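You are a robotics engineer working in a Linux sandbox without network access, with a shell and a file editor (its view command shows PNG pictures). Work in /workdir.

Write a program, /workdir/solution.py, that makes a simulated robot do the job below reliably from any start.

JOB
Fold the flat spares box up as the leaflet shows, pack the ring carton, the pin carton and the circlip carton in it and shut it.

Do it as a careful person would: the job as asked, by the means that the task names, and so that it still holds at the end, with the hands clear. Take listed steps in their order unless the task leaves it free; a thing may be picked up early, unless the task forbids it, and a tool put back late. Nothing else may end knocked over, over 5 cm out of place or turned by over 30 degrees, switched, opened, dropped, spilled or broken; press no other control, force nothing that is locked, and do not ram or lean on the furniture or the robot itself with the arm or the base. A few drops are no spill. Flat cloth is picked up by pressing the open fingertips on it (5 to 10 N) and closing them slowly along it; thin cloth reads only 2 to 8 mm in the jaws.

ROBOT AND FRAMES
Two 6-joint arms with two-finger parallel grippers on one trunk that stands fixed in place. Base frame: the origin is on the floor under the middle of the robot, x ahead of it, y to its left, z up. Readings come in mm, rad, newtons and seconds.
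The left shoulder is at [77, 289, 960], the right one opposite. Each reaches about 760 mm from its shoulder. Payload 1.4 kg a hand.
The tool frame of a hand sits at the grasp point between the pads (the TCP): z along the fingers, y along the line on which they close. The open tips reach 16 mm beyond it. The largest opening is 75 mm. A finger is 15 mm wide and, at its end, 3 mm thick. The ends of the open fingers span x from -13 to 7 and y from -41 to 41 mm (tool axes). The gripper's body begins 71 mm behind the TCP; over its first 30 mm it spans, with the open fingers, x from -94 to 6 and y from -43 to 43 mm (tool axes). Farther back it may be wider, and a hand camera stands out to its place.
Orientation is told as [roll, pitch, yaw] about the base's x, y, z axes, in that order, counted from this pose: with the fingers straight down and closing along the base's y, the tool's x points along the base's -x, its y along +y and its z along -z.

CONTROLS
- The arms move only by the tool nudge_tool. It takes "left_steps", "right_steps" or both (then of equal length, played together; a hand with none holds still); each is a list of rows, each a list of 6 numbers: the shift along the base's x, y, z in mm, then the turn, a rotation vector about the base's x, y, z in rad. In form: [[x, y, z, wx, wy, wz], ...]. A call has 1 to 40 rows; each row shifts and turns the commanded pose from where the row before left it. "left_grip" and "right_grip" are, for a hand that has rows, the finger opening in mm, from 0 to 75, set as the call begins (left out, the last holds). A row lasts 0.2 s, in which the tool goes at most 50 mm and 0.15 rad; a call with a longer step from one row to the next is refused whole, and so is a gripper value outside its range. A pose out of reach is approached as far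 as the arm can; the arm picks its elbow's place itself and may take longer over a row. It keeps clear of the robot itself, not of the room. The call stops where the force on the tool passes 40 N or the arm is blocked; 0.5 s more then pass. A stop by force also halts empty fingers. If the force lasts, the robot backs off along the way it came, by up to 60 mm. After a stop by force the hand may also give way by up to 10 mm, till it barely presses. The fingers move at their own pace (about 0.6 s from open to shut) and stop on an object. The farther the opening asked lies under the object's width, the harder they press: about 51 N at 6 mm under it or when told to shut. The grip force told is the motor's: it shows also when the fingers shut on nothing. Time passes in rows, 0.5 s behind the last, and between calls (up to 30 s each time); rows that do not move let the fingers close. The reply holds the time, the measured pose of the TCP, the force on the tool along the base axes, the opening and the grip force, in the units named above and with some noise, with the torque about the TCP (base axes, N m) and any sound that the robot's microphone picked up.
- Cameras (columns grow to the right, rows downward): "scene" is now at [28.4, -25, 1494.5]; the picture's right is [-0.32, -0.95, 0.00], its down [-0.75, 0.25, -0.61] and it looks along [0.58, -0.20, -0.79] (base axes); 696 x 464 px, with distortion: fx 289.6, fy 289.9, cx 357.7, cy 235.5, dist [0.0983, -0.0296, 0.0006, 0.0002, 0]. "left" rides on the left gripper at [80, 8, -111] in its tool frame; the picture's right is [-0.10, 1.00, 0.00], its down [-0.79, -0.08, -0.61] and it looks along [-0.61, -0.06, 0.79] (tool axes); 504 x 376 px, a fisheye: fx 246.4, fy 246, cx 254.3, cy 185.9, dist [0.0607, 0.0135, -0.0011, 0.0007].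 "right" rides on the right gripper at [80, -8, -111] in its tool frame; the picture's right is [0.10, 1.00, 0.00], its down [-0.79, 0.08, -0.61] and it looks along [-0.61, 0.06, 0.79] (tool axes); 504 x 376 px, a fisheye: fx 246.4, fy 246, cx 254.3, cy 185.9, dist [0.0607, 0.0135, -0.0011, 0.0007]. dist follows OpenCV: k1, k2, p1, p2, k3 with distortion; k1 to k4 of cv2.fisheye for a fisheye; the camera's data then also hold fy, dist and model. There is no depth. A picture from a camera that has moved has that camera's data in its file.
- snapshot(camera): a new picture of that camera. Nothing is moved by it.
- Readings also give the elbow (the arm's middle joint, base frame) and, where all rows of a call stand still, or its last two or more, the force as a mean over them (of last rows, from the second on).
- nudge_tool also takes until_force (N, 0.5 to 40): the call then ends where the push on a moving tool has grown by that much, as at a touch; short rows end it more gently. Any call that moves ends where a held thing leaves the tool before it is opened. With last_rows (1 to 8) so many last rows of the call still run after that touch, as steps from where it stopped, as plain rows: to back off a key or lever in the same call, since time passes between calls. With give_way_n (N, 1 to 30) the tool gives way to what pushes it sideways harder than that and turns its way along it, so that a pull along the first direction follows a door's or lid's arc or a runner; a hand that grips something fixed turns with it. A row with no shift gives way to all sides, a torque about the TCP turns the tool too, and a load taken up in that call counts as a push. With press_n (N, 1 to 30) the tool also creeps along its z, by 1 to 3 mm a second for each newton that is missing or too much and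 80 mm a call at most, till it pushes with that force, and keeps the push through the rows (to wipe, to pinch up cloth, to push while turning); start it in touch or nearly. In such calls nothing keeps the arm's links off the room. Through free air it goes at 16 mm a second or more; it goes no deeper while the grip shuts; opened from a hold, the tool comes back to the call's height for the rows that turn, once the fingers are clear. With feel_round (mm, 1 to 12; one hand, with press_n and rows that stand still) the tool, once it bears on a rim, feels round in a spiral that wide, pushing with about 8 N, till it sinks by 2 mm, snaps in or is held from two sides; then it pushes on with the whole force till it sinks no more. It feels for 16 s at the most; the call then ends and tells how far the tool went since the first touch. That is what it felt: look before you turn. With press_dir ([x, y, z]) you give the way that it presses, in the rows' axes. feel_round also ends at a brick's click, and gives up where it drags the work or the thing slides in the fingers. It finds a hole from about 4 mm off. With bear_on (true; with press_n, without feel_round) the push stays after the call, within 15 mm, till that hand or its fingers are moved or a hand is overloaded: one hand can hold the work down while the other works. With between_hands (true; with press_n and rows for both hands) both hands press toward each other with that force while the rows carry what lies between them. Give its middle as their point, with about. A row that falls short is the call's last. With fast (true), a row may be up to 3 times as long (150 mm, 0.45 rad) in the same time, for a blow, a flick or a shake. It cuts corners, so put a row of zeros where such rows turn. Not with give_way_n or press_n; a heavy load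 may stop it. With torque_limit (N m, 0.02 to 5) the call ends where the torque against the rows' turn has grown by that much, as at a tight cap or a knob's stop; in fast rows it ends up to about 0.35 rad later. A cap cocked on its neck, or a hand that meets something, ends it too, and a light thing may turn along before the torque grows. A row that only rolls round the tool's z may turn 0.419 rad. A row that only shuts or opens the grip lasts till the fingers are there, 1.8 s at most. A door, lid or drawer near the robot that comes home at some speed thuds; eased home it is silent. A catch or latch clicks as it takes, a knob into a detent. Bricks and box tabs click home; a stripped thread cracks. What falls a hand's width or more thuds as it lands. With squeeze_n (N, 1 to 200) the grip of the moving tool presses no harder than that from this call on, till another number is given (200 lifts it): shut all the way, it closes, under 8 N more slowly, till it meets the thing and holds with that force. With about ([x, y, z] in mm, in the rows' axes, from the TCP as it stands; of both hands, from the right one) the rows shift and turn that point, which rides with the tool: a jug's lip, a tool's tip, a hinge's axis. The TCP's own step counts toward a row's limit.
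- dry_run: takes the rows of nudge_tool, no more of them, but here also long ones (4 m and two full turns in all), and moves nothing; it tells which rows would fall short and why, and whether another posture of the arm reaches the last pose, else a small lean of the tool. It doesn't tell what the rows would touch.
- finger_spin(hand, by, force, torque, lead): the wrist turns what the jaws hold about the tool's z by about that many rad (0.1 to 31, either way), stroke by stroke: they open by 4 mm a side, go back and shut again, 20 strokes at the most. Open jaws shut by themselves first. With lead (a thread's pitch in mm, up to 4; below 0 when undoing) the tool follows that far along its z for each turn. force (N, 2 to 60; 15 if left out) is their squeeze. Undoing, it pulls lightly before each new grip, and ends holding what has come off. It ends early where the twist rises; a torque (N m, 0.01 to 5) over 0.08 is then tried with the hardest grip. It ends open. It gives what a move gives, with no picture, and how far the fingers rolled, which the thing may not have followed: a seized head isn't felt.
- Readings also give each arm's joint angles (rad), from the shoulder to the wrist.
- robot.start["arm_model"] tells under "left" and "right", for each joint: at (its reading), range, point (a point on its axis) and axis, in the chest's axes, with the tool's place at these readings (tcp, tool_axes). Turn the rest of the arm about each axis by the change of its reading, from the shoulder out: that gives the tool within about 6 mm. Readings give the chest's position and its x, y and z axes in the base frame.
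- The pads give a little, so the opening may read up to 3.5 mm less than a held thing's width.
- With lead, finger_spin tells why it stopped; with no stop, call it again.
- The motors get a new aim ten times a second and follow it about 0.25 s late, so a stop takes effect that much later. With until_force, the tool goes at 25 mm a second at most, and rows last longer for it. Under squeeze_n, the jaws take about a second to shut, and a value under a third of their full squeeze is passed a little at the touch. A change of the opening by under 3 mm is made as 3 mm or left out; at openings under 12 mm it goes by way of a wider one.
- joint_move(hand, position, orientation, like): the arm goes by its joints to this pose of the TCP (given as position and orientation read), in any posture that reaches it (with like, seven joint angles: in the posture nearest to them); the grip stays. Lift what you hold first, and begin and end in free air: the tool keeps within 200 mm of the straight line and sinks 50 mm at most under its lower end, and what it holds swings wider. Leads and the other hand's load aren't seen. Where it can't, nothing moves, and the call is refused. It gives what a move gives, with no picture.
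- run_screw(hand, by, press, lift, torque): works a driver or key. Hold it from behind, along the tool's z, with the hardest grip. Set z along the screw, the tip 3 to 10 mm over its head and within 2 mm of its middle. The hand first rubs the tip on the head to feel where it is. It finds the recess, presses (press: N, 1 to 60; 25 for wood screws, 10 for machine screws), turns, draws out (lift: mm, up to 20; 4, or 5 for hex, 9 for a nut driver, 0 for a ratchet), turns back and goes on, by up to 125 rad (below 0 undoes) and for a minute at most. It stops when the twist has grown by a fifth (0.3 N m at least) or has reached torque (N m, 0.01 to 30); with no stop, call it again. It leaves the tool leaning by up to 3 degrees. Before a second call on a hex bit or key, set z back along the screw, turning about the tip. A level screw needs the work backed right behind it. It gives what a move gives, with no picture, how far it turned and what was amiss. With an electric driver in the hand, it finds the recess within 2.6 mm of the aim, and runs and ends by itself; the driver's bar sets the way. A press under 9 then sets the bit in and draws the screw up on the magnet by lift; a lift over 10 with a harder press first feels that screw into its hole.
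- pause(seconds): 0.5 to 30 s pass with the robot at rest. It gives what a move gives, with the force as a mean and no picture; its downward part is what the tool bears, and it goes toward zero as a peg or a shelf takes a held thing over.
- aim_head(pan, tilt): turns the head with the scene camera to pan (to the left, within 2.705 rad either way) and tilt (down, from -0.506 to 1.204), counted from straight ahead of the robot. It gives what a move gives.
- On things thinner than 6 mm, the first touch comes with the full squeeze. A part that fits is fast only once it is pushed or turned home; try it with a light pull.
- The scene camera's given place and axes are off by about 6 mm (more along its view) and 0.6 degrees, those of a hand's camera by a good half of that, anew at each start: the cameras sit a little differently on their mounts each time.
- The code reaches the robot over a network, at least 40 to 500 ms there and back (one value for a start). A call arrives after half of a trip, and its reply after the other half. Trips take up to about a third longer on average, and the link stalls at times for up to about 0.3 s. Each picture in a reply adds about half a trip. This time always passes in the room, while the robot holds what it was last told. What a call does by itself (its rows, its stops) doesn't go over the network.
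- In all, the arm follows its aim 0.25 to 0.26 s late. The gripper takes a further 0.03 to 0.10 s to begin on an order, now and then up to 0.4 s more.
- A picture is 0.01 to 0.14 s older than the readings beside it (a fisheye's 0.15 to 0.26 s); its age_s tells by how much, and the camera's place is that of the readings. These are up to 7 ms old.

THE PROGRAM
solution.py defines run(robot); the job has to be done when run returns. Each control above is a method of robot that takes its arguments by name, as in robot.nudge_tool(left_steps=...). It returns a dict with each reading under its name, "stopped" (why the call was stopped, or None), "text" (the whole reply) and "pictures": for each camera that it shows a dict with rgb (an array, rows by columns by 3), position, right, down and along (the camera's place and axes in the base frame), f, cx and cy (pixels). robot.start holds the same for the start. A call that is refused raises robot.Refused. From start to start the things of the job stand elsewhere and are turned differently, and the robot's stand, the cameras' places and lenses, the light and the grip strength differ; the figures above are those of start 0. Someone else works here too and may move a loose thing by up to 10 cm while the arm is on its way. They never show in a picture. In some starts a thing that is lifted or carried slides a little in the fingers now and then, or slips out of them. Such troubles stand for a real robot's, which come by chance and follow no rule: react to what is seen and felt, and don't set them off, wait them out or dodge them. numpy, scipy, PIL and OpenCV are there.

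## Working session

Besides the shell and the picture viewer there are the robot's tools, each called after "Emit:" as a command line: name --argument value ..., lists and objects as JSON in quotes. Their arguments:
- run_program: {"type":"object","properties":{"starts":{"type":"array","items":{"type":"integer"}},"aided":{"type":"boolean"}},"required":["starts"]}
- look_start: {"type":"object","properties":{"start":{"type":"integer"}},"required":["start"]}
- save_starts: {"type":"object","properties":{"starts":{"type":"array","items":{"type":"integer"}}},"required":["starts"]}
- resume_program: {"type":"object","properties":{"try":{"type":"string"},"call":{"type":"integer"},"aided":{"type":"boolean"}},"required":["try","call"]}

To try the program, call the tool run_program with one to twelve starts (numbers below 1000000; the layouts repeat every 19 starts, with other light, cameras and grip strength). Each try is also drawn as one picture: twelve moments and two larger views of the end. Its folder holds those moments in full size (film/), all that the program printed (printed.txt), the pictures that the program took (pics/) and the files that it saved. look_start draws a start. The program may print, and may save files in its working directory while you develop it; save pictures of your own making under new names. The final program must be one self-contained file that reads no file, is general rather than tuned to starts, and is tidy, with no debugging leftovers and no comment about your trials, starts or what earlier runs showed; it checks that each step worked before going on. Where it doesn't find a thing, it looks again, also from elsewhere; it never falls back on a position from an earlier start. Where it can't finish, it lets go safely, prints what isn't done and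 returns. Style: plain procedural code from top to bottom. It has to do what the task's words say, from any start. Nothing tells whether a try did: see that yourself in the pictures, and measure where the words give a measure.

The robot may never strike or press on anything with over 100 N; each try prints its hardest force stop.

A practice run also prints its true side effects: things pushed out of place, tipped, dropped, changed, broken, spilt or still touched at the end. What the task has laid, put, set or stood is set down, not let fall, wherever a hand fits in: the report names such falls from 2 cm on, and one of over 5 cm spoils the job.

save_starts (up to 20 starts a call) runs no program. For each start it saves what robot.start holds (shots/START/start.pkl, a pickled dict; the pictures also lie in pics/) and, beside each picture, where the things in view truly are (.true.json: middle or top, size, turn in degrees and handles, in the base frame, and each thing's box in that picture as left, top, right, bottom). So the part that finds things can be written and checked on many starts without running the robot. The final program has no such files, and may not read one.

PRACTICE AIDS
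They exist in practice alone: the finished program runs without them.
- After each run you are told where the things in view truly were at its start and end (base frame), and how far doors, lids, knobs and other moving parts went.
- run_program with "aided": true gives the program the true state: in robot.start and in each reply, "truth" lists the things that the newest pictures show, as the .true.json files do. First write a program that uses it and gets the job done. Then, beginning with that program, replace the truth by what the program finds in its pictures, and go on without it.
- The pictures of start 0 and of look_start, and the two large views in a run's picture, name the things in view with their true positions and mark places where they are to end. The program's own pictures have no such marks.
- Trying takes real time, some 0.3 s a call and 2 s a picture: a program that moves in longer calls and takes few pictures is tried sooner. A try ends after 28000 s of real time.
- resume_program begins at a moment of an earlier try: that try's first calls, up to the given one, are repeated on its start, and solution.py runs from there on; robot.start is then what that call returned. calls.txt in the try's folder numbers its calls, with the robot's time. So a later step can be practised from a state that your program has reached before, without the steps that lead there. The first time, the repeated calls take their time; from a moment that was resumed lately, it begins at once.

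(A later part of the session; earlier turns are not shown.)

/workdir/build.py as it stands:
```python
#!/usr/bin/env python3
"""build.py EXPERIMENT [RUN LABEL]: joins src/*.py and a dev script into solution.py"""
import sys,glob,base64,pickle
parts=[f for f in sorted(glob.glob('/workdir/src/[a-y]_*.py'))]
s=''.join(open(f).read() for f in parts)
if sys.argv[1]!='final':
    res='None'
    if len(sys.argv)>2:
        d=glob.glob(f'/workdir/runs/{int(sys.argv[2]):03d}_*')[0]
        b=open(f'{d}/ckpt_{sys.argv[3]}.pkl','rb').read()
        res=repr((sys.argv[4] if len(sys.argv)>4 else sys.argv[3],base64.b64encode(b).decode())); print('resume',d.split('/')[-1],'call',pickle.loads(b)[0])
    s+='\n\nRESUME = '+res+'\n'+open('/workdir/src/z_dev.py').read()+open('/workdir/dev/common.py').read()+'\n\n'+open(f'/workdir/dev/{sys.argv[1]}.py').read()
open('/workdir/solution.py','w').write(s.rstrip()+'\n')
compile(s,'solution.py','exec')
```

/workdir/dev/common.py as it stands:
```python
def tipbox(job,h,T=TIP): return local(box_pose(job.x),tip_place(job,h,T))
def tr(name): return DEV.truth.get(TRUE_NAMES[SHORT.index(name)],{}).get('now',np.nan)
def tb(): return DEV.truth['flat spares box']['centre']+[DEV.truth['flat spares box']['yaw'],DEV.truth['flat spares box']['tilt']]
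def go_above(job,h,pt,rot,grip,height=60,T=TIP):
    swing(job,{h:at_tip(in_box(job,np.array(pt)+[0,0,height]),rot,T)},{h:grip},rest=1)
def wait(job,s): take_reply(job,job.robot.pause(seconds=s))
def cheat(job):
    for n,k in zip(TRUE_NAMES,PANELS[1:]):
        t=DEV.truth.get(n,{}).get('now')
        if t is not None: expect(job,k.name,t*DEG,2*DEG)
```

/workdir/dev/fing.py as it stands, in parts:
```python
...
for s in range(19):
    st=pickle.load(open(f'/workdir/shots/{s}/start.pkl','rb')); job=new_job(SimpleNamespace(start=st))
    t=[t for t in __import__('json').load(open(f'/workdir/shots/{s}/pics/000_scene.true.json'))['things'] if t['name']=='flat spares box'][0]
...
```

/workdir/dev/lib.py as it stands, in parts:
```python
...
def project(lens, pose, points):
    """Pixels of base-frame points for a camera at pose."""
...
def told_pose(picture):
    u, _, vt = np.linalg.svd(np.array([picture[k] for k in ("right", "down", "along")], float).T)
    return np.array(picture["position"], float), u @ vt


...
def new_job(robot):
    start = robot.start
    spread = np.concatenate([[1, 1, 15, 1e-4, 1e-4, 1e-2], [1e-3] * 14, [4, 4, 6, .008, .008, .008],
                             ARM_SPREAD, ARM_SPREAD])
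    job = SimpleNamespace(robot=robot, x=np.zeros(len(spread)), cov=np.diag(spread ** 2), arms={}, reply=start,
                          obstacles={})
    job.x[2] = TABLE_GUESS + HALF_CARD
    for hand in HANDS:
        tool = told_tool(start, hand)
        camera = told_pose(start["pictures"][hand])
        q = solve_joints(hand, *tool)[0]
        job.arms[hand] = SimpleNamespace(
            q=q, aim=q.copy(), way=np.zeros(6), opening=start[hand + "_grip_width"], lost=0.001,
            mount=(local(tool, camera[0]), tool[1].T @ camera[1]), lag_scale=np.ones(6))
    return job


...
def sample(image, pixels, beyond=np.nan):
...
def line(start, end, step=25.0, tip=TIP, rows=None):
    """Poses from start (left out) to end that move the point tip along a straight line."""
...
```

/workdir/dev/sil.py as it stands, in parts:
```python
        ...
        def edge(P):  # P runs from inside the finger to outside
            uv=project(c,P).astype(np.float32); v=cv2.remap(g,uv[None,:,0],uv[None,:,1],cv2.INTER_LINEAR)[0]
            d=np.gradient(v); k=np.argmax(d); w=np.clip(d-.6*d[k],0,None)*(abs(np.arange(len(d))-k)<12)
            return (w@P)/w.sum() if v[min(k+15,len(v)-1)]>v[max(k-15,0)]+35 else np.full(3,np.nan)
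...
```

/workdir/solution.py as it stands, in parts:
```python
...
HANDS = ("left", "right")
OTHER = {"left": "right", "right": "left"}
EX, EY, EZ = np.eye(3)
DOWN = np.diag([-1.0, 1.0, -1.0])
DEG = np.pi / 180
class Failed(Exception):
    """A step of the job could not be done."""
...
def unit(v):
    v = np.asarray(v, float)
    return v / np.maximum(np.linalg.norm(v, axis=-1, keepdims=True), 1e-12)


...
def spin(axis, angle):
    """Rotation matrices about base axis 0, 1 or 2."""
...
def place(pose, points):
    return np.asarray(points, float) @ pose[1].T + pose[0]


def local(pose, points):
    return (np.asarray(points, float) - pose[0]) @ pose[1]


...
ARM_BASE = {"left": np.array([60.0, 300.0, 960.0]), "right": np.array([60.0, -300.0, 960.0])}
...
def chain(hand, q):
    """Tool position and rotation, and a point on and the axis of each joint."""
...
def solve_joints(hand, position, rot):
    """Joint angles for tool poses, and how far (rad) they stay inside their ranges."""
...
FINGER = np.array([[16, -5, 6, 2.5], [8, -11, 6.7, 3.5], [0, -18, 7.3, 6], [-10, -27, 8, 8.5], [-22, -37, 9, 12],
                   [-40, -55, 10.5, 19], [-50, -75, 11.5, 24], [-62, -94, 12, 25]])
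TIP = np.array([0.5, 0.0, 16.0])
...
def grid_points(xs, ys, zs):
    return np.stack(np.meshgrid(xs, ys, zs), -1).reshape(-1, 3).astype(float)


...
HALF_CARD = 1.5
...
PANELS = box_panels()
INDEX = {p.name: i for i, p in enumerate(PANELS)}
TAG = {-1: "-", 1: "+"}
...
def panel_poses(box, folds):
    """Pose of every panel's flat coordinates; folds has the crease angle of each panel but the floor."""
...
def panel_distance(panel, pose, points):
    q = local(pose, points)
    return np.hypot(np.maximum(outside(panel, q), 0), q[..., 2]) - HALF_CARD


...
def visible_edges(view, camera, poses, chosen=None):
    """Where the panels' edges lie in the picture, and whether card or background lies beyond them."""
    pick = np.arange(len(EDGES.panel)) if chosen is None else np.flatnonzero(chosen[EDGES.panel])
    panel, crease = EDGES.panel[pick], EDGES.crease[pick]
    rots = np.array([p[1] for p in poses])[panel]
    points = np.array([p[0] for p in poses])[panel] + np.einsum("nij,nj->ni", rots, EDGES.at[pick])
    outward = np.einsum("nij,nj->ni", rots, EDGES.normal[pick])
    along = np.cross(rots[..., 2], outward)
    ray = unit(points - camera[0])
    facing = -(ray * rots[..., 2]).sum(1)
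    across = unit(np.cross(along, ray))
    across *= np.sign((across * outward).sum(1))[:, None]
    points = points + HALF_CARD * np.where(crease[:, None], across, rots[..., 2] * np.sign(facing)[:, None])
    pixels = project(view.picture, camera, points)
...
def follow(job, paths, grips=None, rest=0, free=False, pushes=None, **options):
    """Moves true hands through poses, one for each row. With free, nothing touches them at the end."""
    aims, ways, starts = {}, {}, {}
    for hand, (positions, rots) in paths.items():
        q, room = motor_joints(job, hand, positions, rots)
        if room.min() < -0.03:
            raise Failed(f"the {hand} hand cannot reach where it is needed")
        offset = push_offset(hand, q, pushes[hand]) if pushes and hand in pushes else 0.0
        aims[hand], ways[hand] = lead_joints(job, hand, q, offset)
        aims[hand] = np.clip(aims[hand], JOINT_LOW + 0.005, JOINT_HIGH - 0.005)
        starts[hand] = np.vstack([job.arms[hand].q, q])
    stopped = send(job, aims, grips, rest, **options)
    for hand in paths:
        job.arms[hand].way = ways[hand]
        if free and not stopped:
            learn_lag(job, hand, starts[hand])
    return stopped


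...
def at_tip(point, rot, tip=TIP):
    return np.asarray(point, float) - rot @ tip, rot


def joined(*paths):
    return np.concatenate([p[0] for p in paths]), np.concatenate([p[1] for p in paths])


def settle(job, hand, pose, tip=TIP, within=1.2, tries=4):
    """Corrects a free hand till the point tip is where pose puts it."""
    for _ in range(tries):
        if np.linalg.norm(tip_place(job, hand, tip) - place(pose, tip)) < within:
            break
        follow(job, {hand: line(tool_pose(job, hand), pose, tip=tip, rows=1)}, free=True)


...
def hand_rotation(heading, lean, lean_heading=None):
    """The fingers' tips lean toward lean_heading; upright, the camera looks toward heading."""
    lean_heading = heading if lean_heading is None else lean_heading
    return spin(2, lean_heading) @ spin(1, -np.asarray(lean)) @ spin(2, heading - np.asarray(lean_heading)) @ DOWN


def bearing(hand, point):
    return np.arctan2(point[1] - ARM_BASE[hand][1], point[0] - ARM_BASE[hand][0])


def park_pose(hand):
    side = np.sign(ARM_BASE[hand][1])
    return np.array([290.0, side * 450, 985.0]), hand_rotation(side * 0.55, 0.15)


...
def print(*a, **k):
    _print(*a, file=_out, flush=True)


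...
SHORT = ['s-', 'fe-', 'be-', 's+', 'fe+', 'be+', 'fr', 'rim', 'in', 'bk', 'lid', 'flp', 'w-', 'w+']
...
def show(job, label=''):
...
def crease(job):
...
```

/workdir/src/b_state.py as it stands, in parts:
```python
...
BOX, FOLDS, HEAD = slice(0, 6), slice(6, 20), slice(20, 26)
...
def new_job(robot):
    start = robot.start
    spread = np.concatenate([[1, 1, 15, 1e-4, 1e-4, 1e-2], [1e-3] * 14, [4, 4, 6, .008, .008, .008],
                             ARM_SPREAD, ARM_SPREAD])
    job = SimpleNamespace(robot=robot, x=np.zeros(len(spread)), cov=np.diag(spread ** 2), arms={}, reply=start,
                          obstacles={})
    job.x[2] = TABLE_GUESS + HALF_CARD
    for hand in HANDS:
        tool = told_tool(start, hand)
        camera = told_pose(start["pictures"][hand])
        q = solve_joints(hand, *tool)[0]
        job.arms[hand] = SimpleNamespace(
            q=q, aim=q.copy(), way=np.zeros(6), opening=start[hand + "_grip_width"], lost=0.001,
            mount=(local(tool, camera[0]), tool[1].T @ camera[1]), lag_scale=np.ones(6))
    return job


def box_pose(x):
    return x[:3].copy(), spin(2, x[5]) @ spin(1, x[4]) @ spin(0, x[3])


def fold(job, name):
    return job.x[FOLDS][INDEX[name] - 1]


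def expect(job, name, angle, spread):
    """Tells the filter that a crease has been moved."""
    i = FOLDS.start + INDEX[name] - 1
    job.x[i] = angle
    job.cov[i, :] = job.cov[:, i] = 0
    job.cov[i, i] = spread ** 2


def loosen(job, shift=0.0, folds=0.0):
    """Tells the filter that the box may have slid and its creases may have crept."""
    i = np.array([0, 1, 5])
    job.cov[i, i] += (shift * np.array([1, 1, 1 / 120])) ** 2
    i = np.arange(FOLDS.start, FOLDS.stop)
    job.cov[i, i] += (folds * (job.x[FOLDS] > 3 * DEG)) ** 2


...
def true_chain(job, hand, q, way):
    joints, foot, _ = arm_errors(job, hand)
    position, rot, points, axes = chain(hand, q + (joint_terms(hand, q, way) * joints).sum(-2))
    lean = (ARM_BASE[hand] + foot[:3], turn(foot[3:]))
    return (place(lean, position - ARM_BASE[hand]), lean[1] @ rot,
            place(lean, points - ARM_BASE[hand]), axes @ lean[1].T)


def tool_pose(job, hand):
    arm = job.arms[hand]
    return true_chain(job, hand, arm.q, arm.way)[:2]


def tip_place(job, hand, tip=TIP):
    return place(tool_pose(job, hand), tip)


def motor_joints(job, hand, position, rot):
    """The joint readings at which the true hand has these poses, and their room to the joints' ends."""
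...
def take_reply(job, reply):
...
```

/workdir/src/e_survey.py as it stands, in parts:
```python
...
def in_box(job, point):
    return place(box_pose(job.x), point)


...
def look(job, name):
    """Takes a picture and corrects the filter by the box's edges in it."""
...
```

View /workdir/runs/015_start4/film/10_274s.png

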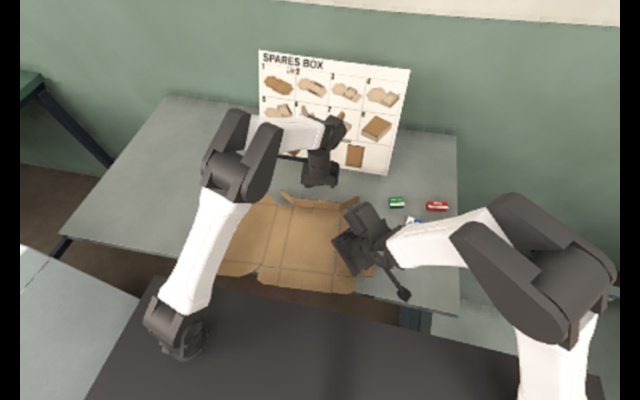

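```bash
cd /workdir; cat > dev/top.py <<'E'
import sys,pickle,json,glob; sys.path.insert(0,'dev')
from lib import *
tiles=[]
for s in range(19):
    st=pickle.load(open(f'shots/{s}/start.pkl','rb')); pic=st['pictures']['scene']; cam=told_pose(pic)
    x,y=np.meshgrid(950-4.0*np.arange(220),650-4.0*np.arange(290),indexing='ij')
    P=np.stack([x,y,np.full(x.shape,740.)],-1)
    im=sample(pic['rgb'],project(pic,cam,P),0).copy()
    for X in range(100,900,100): cv2.line(im,(0,int((950-X)/4)),(6,int((950-X)/4)),(255,255,0),1)
    for Y in (-300,0,300): cv2.circle(im,(int((650-Y)/4),int((950-60)/4)-4),3,(255,0,0),-1)
    cv2.putText(im,str(s),(10,18),0,.6,(255,255,0),2); tiles.append(im)
tiles.append(tiles[0]*0)
M=np.vstack([np.hstack(tiles[i:i+5]) for i in range(0,20,5)]); cv2.imwrite('pics/tops.png',M[...,::-1])
E
python3 dev/top.py
```

```text
(no output)
```

View /workdir/pics/tops.png

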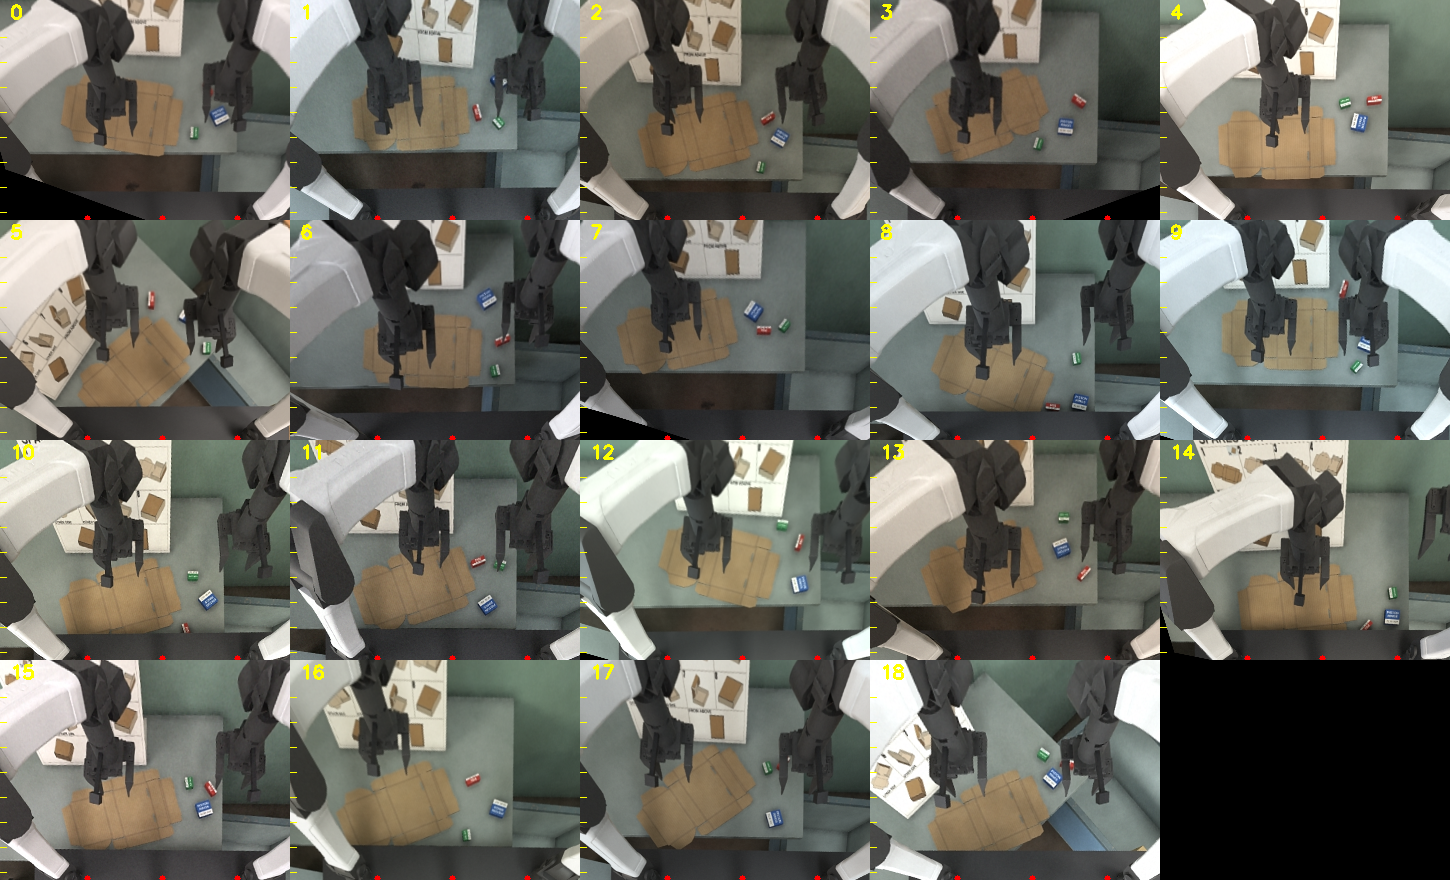

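```bash
cd /workdir; git init -q 2>/dev/null; printf 'runs\nshots\npics\nstart0\n*.pyc\n' > .gitignore; cat > src/f_plan.py <<'E'
# ---------------------------------------------------------------- keeping clear

FINGER_BALLS = np.array([[x, y, z, r] for xs, y, z, r in (
    ((-4, 3), 1.4, 13, 3), ((-8.5, -2.5, 3.5), 1.9, 7, 3.5), ((-13.5, -5.5, 3), 3, 0, 4.5),
    ((-20.5, -9, 2.5), 4.2, -9, 5.5), ((-28, -13, 2), 5.8, -20, 7), ((-39.5, -19.5, 0.5), 8.3, -34, 9.5),
    ((-63, -42, -21, -1.5), 12, -51, 13)) for x in xs])
BODY_BALLS = np.array([[x, y, -79, 18] for x in (-78, -52, -26, -1) for y in (-31, 0, 31)]
                      + [[-44, 0, z, 36] for z in (-115, -150, -180)]
                      + [[88, 0, -122, 32], [50, 0, -120, 13], [22, 0, -120, 16]])
LINK_BALLS = np.array([[3, 0.5, 42], [3, 0, 45], [2, 0.85, 42], [2, 0.65, 45], [2, 0.45, 50], [2, 0.22, 60],
                       [2, 0, 68], [1, 0.7, 48], [1, 0.45, 48]])
RADII = np.concatenate([FINGER_BALLS[:, 3], FINGER_BALLS[:, 3], BODY_BALLS[:, 3], LINK_BALLS[:, 2]])
FINGER_SIDE = np.repeat([1, -1, 0], [len(FINGER_BALLS)] * 2 + [len(BODY_BALLS) + len(LINK_BALLS)])
NEAR_TIP = np.concatenate([FINGER_BALLS[:, 2] > -12] * 2 + [np.zeros(len(BODY_BALLS) + len(LINK_BALLS), bool)])
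COARSE = ~NEAR_TIP | (RADII == 4.5)
SHELF_MIDDLE, SHELF_HALF = np.array([0.0, 0.0, 880.0]), np.array([160.0, 425.0, 30.0])


def turned(rot, points):
    return np.einsum("...ij,nj->...ni", rot, points)


def arm_balls(hand, q, position, rot, opening):
    """Middles of the balls that cover a hand at these poses, and its arm."""
    fingers = [(FINGER_BALLS[:, :3] + [0, opening / 2, 0]) * [1, side, 1] for side in (1, -1)]
    points = chain(hand, q)[2]
    first, share = LINK_BALLS[:, 0].astype(int), LINK_BALLS[:, 1:2]
    return np.concatenate([position[..., None, :] + turned(rot, np.vstack(fingers + [BODY_BALLS[:, :3]])),
                           points[..., first, :] * (1 - share) + points[..., first + 1, :] * share], -2)


def present_balls(job, hand):
    arm = job.arms[hand]
    return arm_balls(hand, arm.q, *tool_pose(job, hand), arm.opening)


def table_height(job):
    return job.x[2] - HALF_CARD


def room_gaps(job, balls):
    """Each ball's distance from the table, the robot's shelf, the leaflet and the loose cartons."""
    shelf = np.linalg.norm(np.maximum(np.abs(balls - SHELF_MIDDLE) - SHELF_HALF, 0), axis=-1)
    shelf[..., -2:] = np.inf
    gaps = np.minimum(shelf - 6, job.leaflet[1] - balls @ job.leaflet[0])
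    for middle, radius in job.obstacles.values():
        gaps = np.minimum(gaps, np.linalg.norm(balls - middle, axis=-1) - radius)
    return np.minimum(gaps, np.where(NEAR_TIP, np.inf, balls[..., 2] - table_height(job))) - RADII


def card_gaps(poses, balls, touched=(), touching=NEAR_TIP):
    """Each ball's distance from the box. Balls marked in touching may meet the touched and the flat panels."""
    gaps = np.full(balls.shape[:-1], np.inf)
    near = balls[..., :-len(LINK_BALLS) + 3, :]
    part = gaps[..., :near.shape[-2]]
    for panel, pose in zip(PANELS, poses):
        distance = panel_distance(panel, pose, near)
        if panel.name in touched:
            distance = np.where(touching[:near.shape[-2]], np.inf, distance)
        elif pose[1][2, 2] > 0.998:
            distance = np.where(NEAR_TIP[:near.shape[-2]], np.inf, distance)
        np.minimum(part, distance, out=part)
    return gaps - RADII


def arms_gap(balls, others):
    """Least distance of each set of balls from the sets of the other arm."""
    a = balls[..., COARSE, :].astype(np.float32)
    b = others[..., COARSE, :].reshape(-1, 3).astype(np.float32)
    squares = (a * a).sum(-1)[..., None] + (b * b).sum(-1) - 2 * a @ b.T
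    gaps = np.sqrt(np.maximum(squares, 0)) - np.resize(RADII[COARSE], len(b)).astype(np.float32)
    return (gaps.min(-1) - RADII[COARSE]).min(-1)


def present_panels(job):
    return panel_poses(box_pose(job.x), job.x[FOLDS])


def crowding(gap, least, ample):
    """A cost that is 0 for an ample gap, 1 for the least that will do, and soon far more below it."""
    short = np.maximum(ample - gap, 0) / (ample - least)
    return short ** 2 + 30 * np.maximum(short - 1, 0)


def path_costs(job, hand, positions, rots, opening, stages, touched=(), touching=NEAR_TIP):
    """Cost and balls of candidate paths (first axis); stages has the panels' poses at each step (second axis)."""
    q, room = motor_joints(job, hand, positions, rots)
    costs = crowding(room.min(1), 0.06, 0.35) + 40 * (np.abs(np.diff(q, axis=1)) > 1.2).any((1, 2))
    balls = np.zeros(positions.shape[:2] + (len(RADII), 3))
    ok = costs < 8
    balls[ok] = arm_balls(hand, q[ok], positions[ok], rots[ok], opening)
    gaps = room_gaps(job, balls[ok])
    for k, poses in enumerate(stages):
        gaps[:, k] = np.minimum(gaps[:, k], card_gaps(poses, balls[ok, k], touched, touching))
    wanted = np.where(FINGER_SIDE != 0, 1.0, 2.0)
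    costs[ok] += crowding((gaps / wanted).min((1, 2), initial=99), 3, 10)
    costs[~ok] += 50
    return costs, balls


def route_gap(job, hand, joints, opening):
    """Least clearance along straight moves of the joints, where the ends may be nearer to things."""
    q = np.concatenate([np.linspace(a, b, int(np.abs(b - a).max() / 0.04) + 2) for a, b in zip(joints, joints[1:])])
    position, rot = true_chain(job, hand, q, 0.0)[:2]
    balls = arm_balls(hand, q, position, rot, opening)
    gaps = np.minimum(room_gaps(job, balls), card_gaps(present_panels(job), balls)).min(1)
    gaps = np.minimum(gaps, (balls[:, NEAR_TIP, 2].min(1) - table_height(job) - 6))
    gaps = np.minimum(gaps, arms_gap(balls, present_balls(job, OTHER[hand])) - 12)
    from_end = np.minimum(np.linalg.norm(balls - balls[0], axis=-1).max(1) * 0.2 + min(gaps[0], 15),
                          np.linalg.norm(balls - balls[-1], axis=-1).max(1) * 0.2 + min(gaps[-1], 15))
    return (gaps - np.minimum(from_end - 3, 18)).min()


def find_route(job, hand, goal, opening):
    """Joint positions through which the hand gets clear of everything to the joints goal."""
    start = job.arms[hand].q
    ends = [true_chain(job, hand, q, 0.0)[:2] for q in (start, goal)]
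    random = np.random.default_rng(0)
    best = (-np.inf, None)
    for attempt in range(250):
        route = [start]
        if attempt:
            for end, q in zip(ends, (start, goal)):
                reach = min(25 + 2.5 * attempt, 170)
                inward = unit((ARM_BASE[hand] - end[0]) * [1, 1, 0])
                shift = reach * (EZ * random.uniform(0.4, 1) + inward * random.uniform(0, 0.7)
                                 + random.normal(0, 0.35, 3) * [1, 1, 0] * (attempt > 8))
                via, room = motor_joints(job, hand, end[0] + shift, end[1])
                route.append(via if room > 0.03 else q + [0, -reach / 600, 0, 0, 0, 0])
            if attempt > 60 and attempt % 2:
                route.insert(2, motor_joints(job, hand, *park_pose(hand))[0] + random.normal(0, 0.2, 6))
        route.append(goal)
        gap = route_gap(job, hand, route, opening)
        if gap >= 0:
            return route
        if gap > best[0]:
            best = (gap, route)
    if best[0] < -10:
        raise Failed(f"no clear way was found for the {hand} hand")
    return best[1]


def travel(job, hand, pose, grip=None, speed=1.0):
    """Takes a free hand to a pose by a clear route."""
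    goal, room = motor_joints(job, hand, *pose)
    if room < -0.03:
        raise Failed(f"the {hand} hand cannot reach where it is needed")
    opening = job.arms[hand].opening
    route = find_route(job, hand, goal, opening if grip is None else max(grip, opening))
    fine = np.concatenate([np.linspace(a, b, 30) for a, b in zip(route, route[1:])])
    tips = chain(hand, fine)[0]
    length = np.r_[0, np.cumsum(np.maximum(np.abs(np.diff(fine, axis=0)).max(1) / 0.1,
                                           np.linalg.norm(np.diff(tips, axis=0), axis=1) / 34) + 1e-6)] / speed
    share = np.sin(np.linspace(0, 1.25, int(length[-1] * 1.2) + 3)[1:]) / np.sin(1.25)
    q = np.stack([np.interp(share * length[-1], length, fine[:, j]) for j in range(6)], 1)
    if follow(job, {hand: true_chain(job, hand, q, 0.0)[:2]}, {hand: grip}, free=True):
        raise Failed(f"the {hand} hand met something on its way")


def stand_off(job, hand, distance=30.0):
    """Draws a hand back from what it touches."""
    position, rot = tool_pose(job, hand)
    job.arms[hand].holds = None
    for way in (EZ - 0.6 * rot[:, 2], EZ + unit((ARM_BASE[hand] - position) * [1, 1, 0]), -rot[:, 2]):
        goal = (position + distance * unit(way), rot)
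        if motor_joints(job, hand, *goal)[1] > 0:
            break
    follow(job, {hand: line((position, rot), goal, 12)}, free=True)


def park(job, hand):
    if job.arms[hand].holds:
        stand_off(job, hand)
    if np.linalg.norm(tool_pose(job, hand)[0] - park_pose(hand)[0]) > 40:
        travel(job, hand, park_pose(hand))


# ---------------------------------------------------------------- holding the box down

def claw_points(opening, sides=(1, -1)):
    """Points along the edges of the fingers' ends."""
    z = np.r_[np.arange(16, 6, -0.5), np.arange(6, -26, -1.5)]
    back, front, thick = (np.interp(-z, -FINGER[:, 0], FINGER[:, k]) for k in (1, 2, 3))
    edges = [np.stack([x, y, z], 1) for x in (back, front) for y in (0 * thick, thick)]
    edges += [np.array([[x, y, 16] for x in np.linspace(-5, 6, 12) for y in (0, 1.25, 2.5)])]
    return np.vstack([(np.vstack(edges) + [0, opening / 2, 0]) * [1, side, 1] for side in sides])


def lowest_point(rot, opening=0.0):
    """The tool's point that is lowest at each of these rotations."""
    points = claw_points(opening)
    points = points[points[:, 2] == 16]
    return points[turned(rot, points)[..., 2].argmin(-1)]


def hold_choices(job, hand, spots, stages):
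    """Ways in which the hand could press on the spots (box frame) while the box goes through stages."""
    point = in_box(job, spots)
    toward = bearing(hand, point.mean(0))
    twist, lean, sideways = grid_points([-1.5, -1, -0.5, 0, 0.5, 1, 1.5], [0, 0.2, 0.4, 0.55, 0.7, 0.85],
                                        [-0.5, -0.25, 0, 0.25, 0.5]).T
    rots = hand_rotation(toward + twist, np.hypot(lean, sideways), toward + np.arctan2(sideways, lean))
    positions = point[:, None] - np.einsum("nij,nj->ni", rots, lowest_point(rots))
    spot, pick = np.divmod(np.arange(len(spots) * len(rots)), len(rots))
    positions, rots = positions.reshape(-1, 1, 3), rots[pick][:, None]
    costs, balls = path_costs(job, hand, positions, rots, 0, stages[:1])
    costs += 0.5 * np.hypot(lean, sideways)[pick] ** 2 + 0.03 * twist[pick] ** 2
    keep = np.flatnonzero(costs < 6)
    gaps = np.min([card_gaps(poses, balls[keep, 0]).min(-1, initial=99) for poses in stages], 0)
    return SimpleNamespace(spots=np.asarray(spots, float)[spot[keep]], rots=rots[keep, 0], balls=balls[keep, 0],
                           costs=costs[keep] + crowding(gaps, 4, 14))


def press_down(job, hand, spot, rot, force):
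    """Holds the box down with the shut fingers of one hand."""
    tip = lowest_point(rot)
    if job.arms[hand].holds:
        stand_off(job, hand)
    travel(job, hand, at_tip(in_box(job, spot) + 22 * EZ, rot, tip), 0)
    path = line(tool_pose(job, hand), at_tip(in_box(job, spot), rot, tip), tip=tip, rows=3)
    path = joined(path, *[(path[0][-1:], path[1][-1:])] * 3)
    if follow(job, {hand: path}, pushes={hand: -force * np.array([0, 0, 0.1, 0.3, 0.65, 1])[:, None] * EZ}):
        raise Failed(f"the {hand} hand could not hold the box down")
    job.arms[hand].holds = SimpleNamespace(spot=spot)


def pair_up(job, options, spots, stages, spot_cost):
    """Picks the best of the working hand's options that leaves the other hand a way to hold the box."""
    choices, best = {}, None
    for option in sorted(options, key=lambda o: o.cost):
        if best and option.cost >= best.total:
            break
        helper = OTHER[option.hand]
        if helper not in choices:
            choices[helper] = hold_choices(job, helper, spots, stages)
            choices[helper].costs += 0.3
            held = job.arms[helper].holds
            if held and np.linalg.norm(spots - held.spot, axis=1).min() < 1:
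                balls = present_balls(job, helper)
                gap = min(card_gaps(poses, balls).min() for poses in stages)
                for key, value in (("spots", held.spot), ("rots", np.zeros((3, 3))), ("balls", balls),
                                   ("costs", crowding(gap, 4, 14))):
                    setattr(choices[helper], key, np.concatenate([getattr(choices[helper], key), [value]]))
        holds = choices[helper]
        if len(holds.costs) == 0:
            continue
        costs = holds.costs + spot_cost(holds.spots, option)
        order = np.argsort(costs)[:700]
        costs = costs[order] + crowding(arms_gap(holds.balls[order], option.balls), 15, 50)
        option.total = option.cost + costs.min()
        pick = order[costs.argmin()]
        option.spot, option.hold_rot = holds.spots[pick], holds.rots[pick]
        if best is None or option.total < best.total:
            best = option
    return best


def best_few(costs, balls, count=8):
    """Indices of the cheapest candidates whose hands lie well apart."""
    costs, picks = costs.copy(), []
    body = balls[:, balls.shape[1] // 2, [-len(LINK_BALLS) - 3, -len(LINK_BALLS) - 4]].reshape(len(balls), -1)
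    while len(picks) < count and len(costs) and costs.min() < 12:
        picks.append(costs.argmin())
        costs[np.linalg.norm(body - body[picks[-1]], axis=1) < 75] = np.inf
    return picks


def take_hold(job, plan, force=14.0):
    """Puts the helping hand where the plan wants it, if it is not there yet."""
    helper = OTHER[plan.hand]
    if job.arms[plan.hand].holds:
        stand_off(job, plan.hand)
    if plan.hold_rot.any():
        pose = at_tip(in_box(job, plan.spot), plan.hold_rot)
        balls = arm_balls(helper, motor_joints(job, helper, *pose)[0], *pose, 0)
        if arms_gap(balls, present_balls(job, plan.hand)) < 45:
            park(job, plan.hand)
        press_down(job, helper, plan.spot, plan.hold_rot, force)


E
cat > src/g_fold.py <<'E'
# ---------------------------------------------------------------- bending creases

CREASE_MOMENT = 0.92  # N mm for each mm of crease, while it yields
KEPT_SHARE = 0.58     # of the angle at which a crease is held for some seconds


def crease_length(name):
    panel = PANELS[INDEX[name]]
    on_crease = panel.corners[np.abs((panel.corners - panel.point[:2]) @ panel.way[:2]) < 0.1]
    return np.linalg.norm(on_crease[0] - on_crease[-1])


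def folded(job, **angles):
    """The panels' poses with some creases at other angles. Keys are panel names."""
    folds = job.x[FOLDS].copy()
    for name, angle in angles.items():
        folds[INDEX[name] - 1] = angle
    return panel_poses(box_pose(job.x), folds)


def tool_choices(toward, tilts, leans, twists):
    """Rotations whose fingertips tilt toward a heading and lean across it."""
    tilt, lean, twist = grid_points(tilts, leans, twists).T * DEG
    return spin(2, toward) @ spin(1, -tilt) @ spin(0, lean) @ spin(2, twist) @ DOWN


def heading_of(way):
    return np.arctan2(way[1], way[0])


def edge_contact(rots, opening, inward):
    """For fingers that stand on the table and push the card's edge: the tool's point that meets the edge's
    foot, and by how much (rad) they overhang the edge."""
    points = turned(rots, claw_points(opening))
    heights = points[..., 2] - points[..., 2].min(1, keepdims=True)
    lead = points @ inward
    front = np.stack([np.where(heights <= h, lead, -np.inf).max(1) for h in (0.9, 3.0, 7.0)], 1)
    overhang = np.arctan(np.maximum((front[:, 1] - front[:, 0]) / 2.1, (front[:, 2] - front[:, 1]) / 4))
    rows = np.arange(len(rots))
    pick = np.where(heights <= 3, lead, -np.inf).argmax(1)
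    return np.einsum("nji,nj->ni", rots, points[rows, pick] - heights[rows, pick, None] * EZ), overhang


def lift_arc(job, crease, edge, spot, rises):
    """Where the foot of an edge lies as the crease is bent further by rises, and the way out from the crease."""
    stages = [folded(job, **{crease: fold(job, crease) + rise}) for rise in rises]
    points = np.array([place(poses[INDEX[edge]], [*spot, -HALF_CARD]) for poses in stages])
    return stages, points, np.array([poses[INDEX[crease]][1] @ PANELS[INDEX[crease]].way for poses in stages])


def plan_lift(job, crease, edge, spots, holds, rise=45 * DEG, steepest=35 * DEG):
    options = []
    for spot in spots:
        stages, points, ways = lift_arc(job, crease, edge, spot, [0, 0, rise])
        points[0] += 12 * ways[0] + 20 * EZ
        choices = tool_choices(heading_of(-ways[0]), np.arange(-35, 15, 7), np.arange(-45, 46, 15),
                               np.arange(0, 360, 30))
        for opening in LIFT_OPENINGS:
            tips, overhang = edge_contact(choices, opening, -ways[0])
            keep = (overhang < steepest) & (overhang >= LIFT_MIN)
            rots = np.repeat(choices[keep, None], len(points), 1)
            positions = points - np.einsum("nkij,nj->nki", rots, tips[keep])
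            for hand in HANDS:
                costs, balls = path_costs(job, hand, positions, rots, opening, stages, [edge])
                costs += 2 * (overhang[keep] / (30 * DEG)) ** 2 + 0.6 * (1 + rots[:, 0, 2, 2])
                options += [SimpleNamespace(hand=hand, cost=costs[i], balls=balls[i], rot=rots[i, 0],
                                            tip=tips[keep][i], opening=opening, at=spot, overhang=overhang[keep][i])
                            for i in best_few(costs, balls, 5)]
    along = PANELS[INDEX[crease]].axis[:2]
    plan = pair_up(job, options, holds, stages[1:],
                   lambda held, option: (np.abs((held[:, :2] - option.at) @ along) / 90) ** 2)
    if plan:
        plan.crease, plan.edge, plan.rise = crease, edge, rise
    return plan


def through(job, hand, points, rot, tip, forces=None, **options):
    """Takes the tool's point tip through points, one for each row."""
    points = np.asarray(points, float)
    path = (points - rot @ tip, np.repeat(rot[None], len(points), 0))
    return follow(job, {hand: path}, pushes=None if forces is None else {hand: forces}, **options)


def lift_edge(job, plan, thrust=7.0):
    """Pushes a fingertip against an edge that lies on the table and carries it up by friction."""
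    hand, rot, tip = plan.hand, plan.rot, plan.tip
    take_hold(job, plan)
    rises = plan.rise * np.array([0, 0.12, 0.3, 0.5, 0.75, 1])
    _, points, ways = lift_arc(job, plan.crease, plan.edge, plan.at, rises)
    travel(job, hand, at_tip(points[0] + 12 * ways[0] + 20 * EZ, rot, tip), plan.opening)
    glance(job, hand)
    _, points, ways = lift_arc(job, plan.crease, plan.edge, plan.at, rises)
    out = unit(ways[0] * [1, 1, 0])
    foot = np.r_[points[0, :2], table_height(job)]
    settle(job, hand, at_tip(foot + 9 * out + 9 * EZ, rot, tip), tip, 2.5, 2)
    through(job, hand, [foot + a * out + b * EZ for a, b in ((9, 4), (9, 0), (9, 0), (5, 0), (1, 0), (0, 0), (0, 0))],
            rot, tip, [-a * out - b * EZ for a, b in ((0, 0), (0, 1), (0, 3), (1, 3), (2, 3), (thrust / 2, 3),
                                                     (thrust, 2))], rest=1)
    miss = tip_place(job, hand, tip) - points[0]
    print('      contact', plan.hand, 'out %.1f up %.1f' % (miss @ out, miss[2]))
    lever = (np.r_[plan.at, 0] - PANELS[INDEX[plan.crease]].point) @ PANELS[INDEX[plan.crease]].way
    if miss @ out > -14:
        ups = np.cross(np.cross(ways, EZ), ways)
        forces = (CREASE_MOMENT * crease_length(plan.crease) / lever * np.minimum(rises / 0.2, 1)[:, None] * unit(ups)
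                  - thrust * np.array([1, 1, 1, 0.85, 0.65, 0.4])[:, None] * ways)
        through(job, hand, points[1:] + miss * [1, 1, 0], rot, tip, forces[1:] + 1.5 * EZ, rest=2)
        miss2 = tip_place(job, hand, tip) - points[-1] - miss * [1, 1, 0]
        print('      lifted', plan.crease, 'miss radial %.1f tang %.1f' % (miss2 @ ways[-1], miss2 @ unit(ups[-1])), trs())
    here = tip_place(job, hand, tip)
    clear = max(here[2], points[-1, 2]) + 4
    through(job, hand, [np.r_[(here + (foot + 14 * out - here) * s)[:2], here[2] + (clear - here[2]) * s]
                        for s in (0.1, 0.4, 0.7, 1)], rot, tip, free=True)
    expect(job, plan.crease, fold(job, plan.crease) + 0.4 * plan.rise, 8 * DEG)


def touch_positions(rots, points, edge_point, outward, push, depth):
    """Tool positions at which the finger (its points) reaches depth past a panel's edge and just touches it."""
    along = np.cross(outward, push)
    axis = rots[..., 2] - (rots[..., 2] @ along)[:, None] * along
    inward = np.where((axis @ push < 0)[:, None], unit(axis), -outward)
    sideways = np.cross(along, -inward)
    cloud = turned(rots, points)
    deep, lead = np.einsum("cnj,cj->cn", cloud, inward), np.einsum("cnj,cj->cn", cloud, sideways)
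    deepest = deep.max(1)
    counted = deep > deepest[:, None] - depth
    lead = np.where(counted, lead, -np.inf)
    near = np.exp((lead - lead.max(1, keepdims=True)) / 0.7)
    middle = (near * (cloud @ along)).sum(1) / near.sum(1)
    return (edge_point + inward * (depth - deepest)[:, None] - sideways * (lead.max(1) + HALF_CARD)[:, None]
            - along * middle[:, None])


def stroke_positions(job, stroke, spot, rots, points, stages):
    """Tool positions (candidate, stage) of a push on a panel."""
    positions = []
    for poses in stages:
        origin, axes = poses[INDEX[stroke.panel]]
        position = touch_positions(rots, points, place((origin, axes), [*spot, 0]), axes @ stroke.outward,
                                   axes[:, 2], stroke.depth)
        low = position[:, 2] + turned(rots, points[points[:, 2] == 16])[..., 2].min(1) - table_height(job)
        positions.append(position + np.maximum(4 - low, 0)[:, None] * EZ)
    return np.stack(positions, 1)


def stroke_stages(job, stroke, count):
    keys = np.linspace(0, 1, len(stroke.keys))
    return [folded(job, **{name: np.interp(s, keys, [key[name] for key in stroke.keys]) for name in stroke.keys[0]})
            for s in np.linspace(0, 1, count)]


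def entry_shift(stroke, stages, rots):
    """From where the finger first touches to where it waits, clear of the panel."""
    push = stages[0][INDEX[stroke.panel]][1][:, 2]
    across = push - (rots[..., 2] @ push)[..., None] * rots[..., 2]
    return -9 * unit(across * [1, 1, 0])


def plan_stroke(job, stroke, holds):
    stages = stroke_stages(job, stroke, 5)
    toward = heading_of(sum(poses[INDEX[stroke.panel]][1][:, 2] for poses in stages))
    choices = tool_choices(toward, np.arange(-42, 43, 14), np.arange(-42, 43, 14), np.arange(0, 360, 30))
    choices = choices[choices[:, 2, 2] < -0.65]
    options = []
    for hand in HANDS:
        middle = place(stages[2][INDEX[stroke.panel]], [*stroke.spots[0], 0])
        near = choices[motor_joints(job, hand, middle - choices @ TIP, choices)[1] > -0.3]
        points = claw_points(0)[::3]
        for spot in stroke.spots:
            positions = stroke_positions(job, stroke, spot, near, points, stages)
            waiting = positions[:, 0] + entry_shift(stroke, stages, near)
            positions = np.concatenate([(waiting + 25 * EZ)[:, None], positions], 1)
            rots = np.repeat(near[:, None], positions.shape[1], 1)
            costs, balls = path_costs(job, hand, positions, rots, 0, stages[:1] + stages, stroke.touched,
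                                      FINGER_SIDE != 0)
            costs += 1.5 * (1 + near[:, 2, 2]) + stroke.spot_cost(spot)
            for k, poses in enumerate(stages):
                axes = poses[INDEX[stroke.panel]][1]
                reach = positions[:, k + 1] + near @ TIP - place(poses[INDEX[stroke.panel]], [*spot, 0])
                costs += 0.12 * (np.linalg.norm(reach, axis=1) / stroke.depth - 1) ** 2
                costs += 2.0 * (k < 2) * np.maximum(-(near[:, :, 2] @ axes[:, 2]) - 0.85, 0)
            options += [SimpleNamespace(hand=hand, cost=costs[i], balls=balls[i], rot=near[i], at=spot)
                        for i in best_few(costs, balls, 6)]
    plan = pair_up(job, options, holds, stages, lambda held, option: stroke.hold_cost(held, option.at))
    if plan:
        plan.stroke = stroke
    return plan


def play_stroke(job, plan):
    """Pushes a panel round with the shut fingers, holds it till the crease has set, and lets it come back."""
    hand, rot, stroke = plan.hand, plan.rot, plan.stroke
    take_hold(job, plan)
    origin = np.zeros(3)
    for last in (False, True):
        stages = stroke_stages(job, stroke, stroke.rows)
        positions = stroke_positions(job, stroke, plan.at, rot[None], claw_points(0), stages)[0]
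        waiting = positions[0] + entry_shift(stroke, stages, rot)
        if not last:
            travel(job, hand, (waiting + 25 * EZ, rot), 0)
            glance(job, hand)
    settle(job, hand, (waiting + 22 * EZ, rot), within=2.5, tries=2)
    pushes = np.array([poses[INDEX[stroke.panel]][1][:, 2] for poses in stages])
    sizes = stroke.force * np.minimum(np.arange(len(stages)) / 3, 1)
    through(job, hand, [waiting + 12 * EZ, waiting + 4 * EZ, waiting, *positions], rot, origin,
            np.vstack([np.zeros((3, 3)), sizes[:, None] * pushes]), rest=1)
    force = stroke.force
    for _ in range(3):
        short = (positions[-1] - tool_pose(job, hand)[0]) @ pushes[-1]
        print('      stroke', stroke.panel, hand, 'short %.1f' % short, 'miss', local(box_pose(job.x), tool_pose(job, hand)[0]) - local(box_pose(job.x), positions[-1]), 'force %.1f' % force, trs())
        if short < 2 or force > 1.9 * stroke.force:
            break
        force += min(0.2 * short, 0.4 * stroke.force)
        through(job, hand, positions[-1:], rot, origin, force * pushes[-1:], rest=1)
    take_reply(job, job.robot.pause(seconds=3))
    print('      held', trs())
    back = np.arange(len(stages) - 2, int(stroke.back * len(stages)) - 1, -1)
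    fading = stroke.force * np.linspace(0.7, -0.3, len(back)).clip(0)
    leaving = positions[back[-1]] - 5 * pushes[back[-1]] * [1, 1, 0]
    through(job, hand, [*positions[back], leaving, leaving + 12 * EZ, leaving + 26 * EZ], rot, origin,
            np.vstack([fading[:, None] * pushes[back], np.zeros((3, 3))]), free=True)


E
python3 - <<'E'
s=open('/workdir/src/b_state.py').read()
s=s.replace("obstacles={})","obstacles={}, leaflet=(EX, 2000.0))").replace("lag_scale=np.ones(6))","lag_scale=np.ones(6), holds=None)")
open('/workdir/src/b_state.py','w').write(s)
s=open('/workdir/src/e_survey.py').read()
import re
s=re.sub(r'\n *print\(hand, "cal".*','',s)
open('/workdir/src/e_survey.py','w').write(s)
E
cat >> dev/common.py <<'E'
def trs(): return ' '.join('%s %.0f'%(k,tr(k)) for k in SHORT if abs(tr(k))>1)
def glance(job,hand):
    cheat(job); loosen(job,2.5); v=look(job,hand); show(job,'%s %.2f/%d'%(hand,v.fit.share,v.fit.count))
def describe(job,p):
    if p is None: print('   no plan'); return
    B=box_pose(job.x)[1]
    print('   plan',p.hand,'cost %.2f total %.2f'%(p.cost,p.total),'at',p.at,'z',(B.T@p.rot[:,2]*100).round(),'x',(B.T@p.rot[:,0]*100).round(),'open',getattr(p,'opening',0),'over %.0f'%(getattr(p,'overhang',0)/DEG),'hold',p.spot[:2],(B.T@p.hold_rot[:,2]*100).round())
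LIFT_OPENINGS=(0,); LIFT_MIN=-1
E
cat > dev/x4.py <<'E'
FLOOR=grid_points([-70,-35,0,35,70],[-45,0,45],[1.5])
def wall_stroke(job,s,top):
    name='side'+TAG[s]
    return SimpleNamespace(panel=name,keys=[{name:fold(job,name)},{name:top}],spots=[np.array([s*144.6,v]) for v in (0,-40,40)],outward=s*EX,depth=11,
        touched=[name],spot_cost=lambda spot:0.0,hold_cost=lambda held,at:((held[:,1]-at[1])/150)**2,rows=14,force=3.2,back=0.25)
def sides(job):
    job.leaflet=(unit([1,0,-.25]),unit([1,0,-.25])@[job.x[0]+235,0,740])
    for s in (-1,1):
        name='side'+TAG[s]
        for k in range(3):
            t=time.process_time()
            p=plan_lift(job,name,name,[np.array([s*144.6,v]) for v in (0,-40,40)],FLOOR); describe(job,p); print('   cpu %.1f'%(time.process_time()-t))
            lift_edge(job,p); glance(job,p.hand)
            if fold(job,name)>10*DEG: break
        t=time.process_time()
        p=plan_stroke(job,wall_stroke(job,s,140*DEG),FLOOR); describe(job,p); print('   cpu %.1f'%(time.process_time()-t))
        play_stroke(job,p); glance(job,p.hand)
DEV_STEPS=[('survey',survey),('sides',sides)]
E
cat > dev/offline.py <<'E'
"""loads the built solution without running it; make(start) gives a job at the true layout"""
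import sys,pickle,json,glob,os
os.chdir('/tmp'); src=open('/workdir/solution.py').read(); exec(compile(src,'solution.py','exec')); print=_print
def make(s):
    st=pickle.load(open(f'/workdir/shots/{s}/start.pkl','rb')); job=new_job(SimpleNamespace(start=st))
    T={}
    for f in glob.glob(f'/workdir/shots/{s}/**/*.true.json',recursive=True):
        for t in json.load(open(f))['things']: T[t['name']]=t
    b=T['flat spares box']; job.x[[0,1,5]]=*b['centre'][:2],b['yaw']*DEG
    n=unit([1,0,-.25]) if s not in (5,18) else unit([.707,.707,-.25])
    job.leaflet=(n,n@(np.r_[job.x[:2],740]+235*unit(n*[1,1,0])))
    job.obstacles={k:(np.array(t['centre']),np.hypot(*t['size'][:2])/2) for k,t in T.items() if 'carton' in k}
    for h in HANDS: job.arms[h].q=solve_joints(h,*park_pose(h))[0]
    return job
E
./build.py x4; cat > /tmp/t1.py <<'E'
exec(open('/workdir/dev/offline.py').read())
for s0 in (4,7,14):
    job=make(s0); print('start',s0)
    for s in (-1,1):
        name='side'+TAG[s]; t=time.time()
        describe(job,plan_lift(job,name,name,[np.array([s*144.6,v]) for v in (0,-40,40)],FLOOR)); expect(job,name,.3,.1); t1=time.time()
        describe(job,plan_stroke(job,wall_stroke(job,s,140*DEG),FLOOR)); expect(job,name,1.4,.1); print(t1-t,time.time()-t1)
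E
python3 /tmp/t1.py
```

```text
start 4
   plan right cost 1.02 total 1.41 at [-144.6  -40. ] z [-12.  26. -96.] x [ -3. -97. -26.] open 0 over 16 hold [ 70. -45.] [-12. -21. -97.]
   plan right cost 0.29 total 0.72 at [-144.6  -40. ] z [-21.  47. -86.] x [-11. -88. -46.] open 0 over 0 hold [ 70. -45.] [-24. -42. -88.]
2.274235486984253 5.516531944274902
   plan left cost 0.04 total 0.42 at [144.6  40. ] z [-12. -26. -96.] x [  3. -97.  26.] open 0 over 2 hold [-70.  45.] [ -7.  31. -95.]
   plan left cost 0.19 total 0.58 at [144.6 -40. ] z [  0. -47. -88.] x [ -0.  88. -47.] open 0 over 0 hold [-70. -45.] [ -7.  31. -95.]
1.2372307777404785 5.304908752441406
start 7
   plan right cost 0.09 total 0.44 at [-144.6    0. ] z [ 11.  50. -86.] x [  6. -87. -50.] open 0 over 2 hold [0. 0.] [-10. -22. -97.]
   plan right cost 0.23 total 0.60 at [-144.6    0. ] z [ 21.  47. -86.] x [ 58. -76. -27.] open 0 over 0 hold [70.  0.] [  8. -31. -95.]
1.6597683429718018 4.661000490188599
   plan left cost 1.62 total 2.38 at [144.6  40. ] z [ 21. -50. -84.] x [ 12.  87. -49.] open 0 over 26 hold [-35.   0.] [ 52.  37. -76.]Traceback (most recent call last):
  File "/tmp/t1.py", line 7, in <module>
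    describe(job,plan_stroke(job,wall_stroke(job,s,140*DEG),FLOOR)); expect(job,name,1.4,.1); print(t1-t,time.time()-t1)
                 ~~~~~~~~~~~^^^^^^^^^^^^^^^^^^^^^^^^^^^^^^^^^^^^^^
  File "solution.py", line 1399, in plan_stroke
  File "solution.py", line 1198, in best_few
ValueError: cannot reshape array of size 0 into shape (0,newaxis)
```

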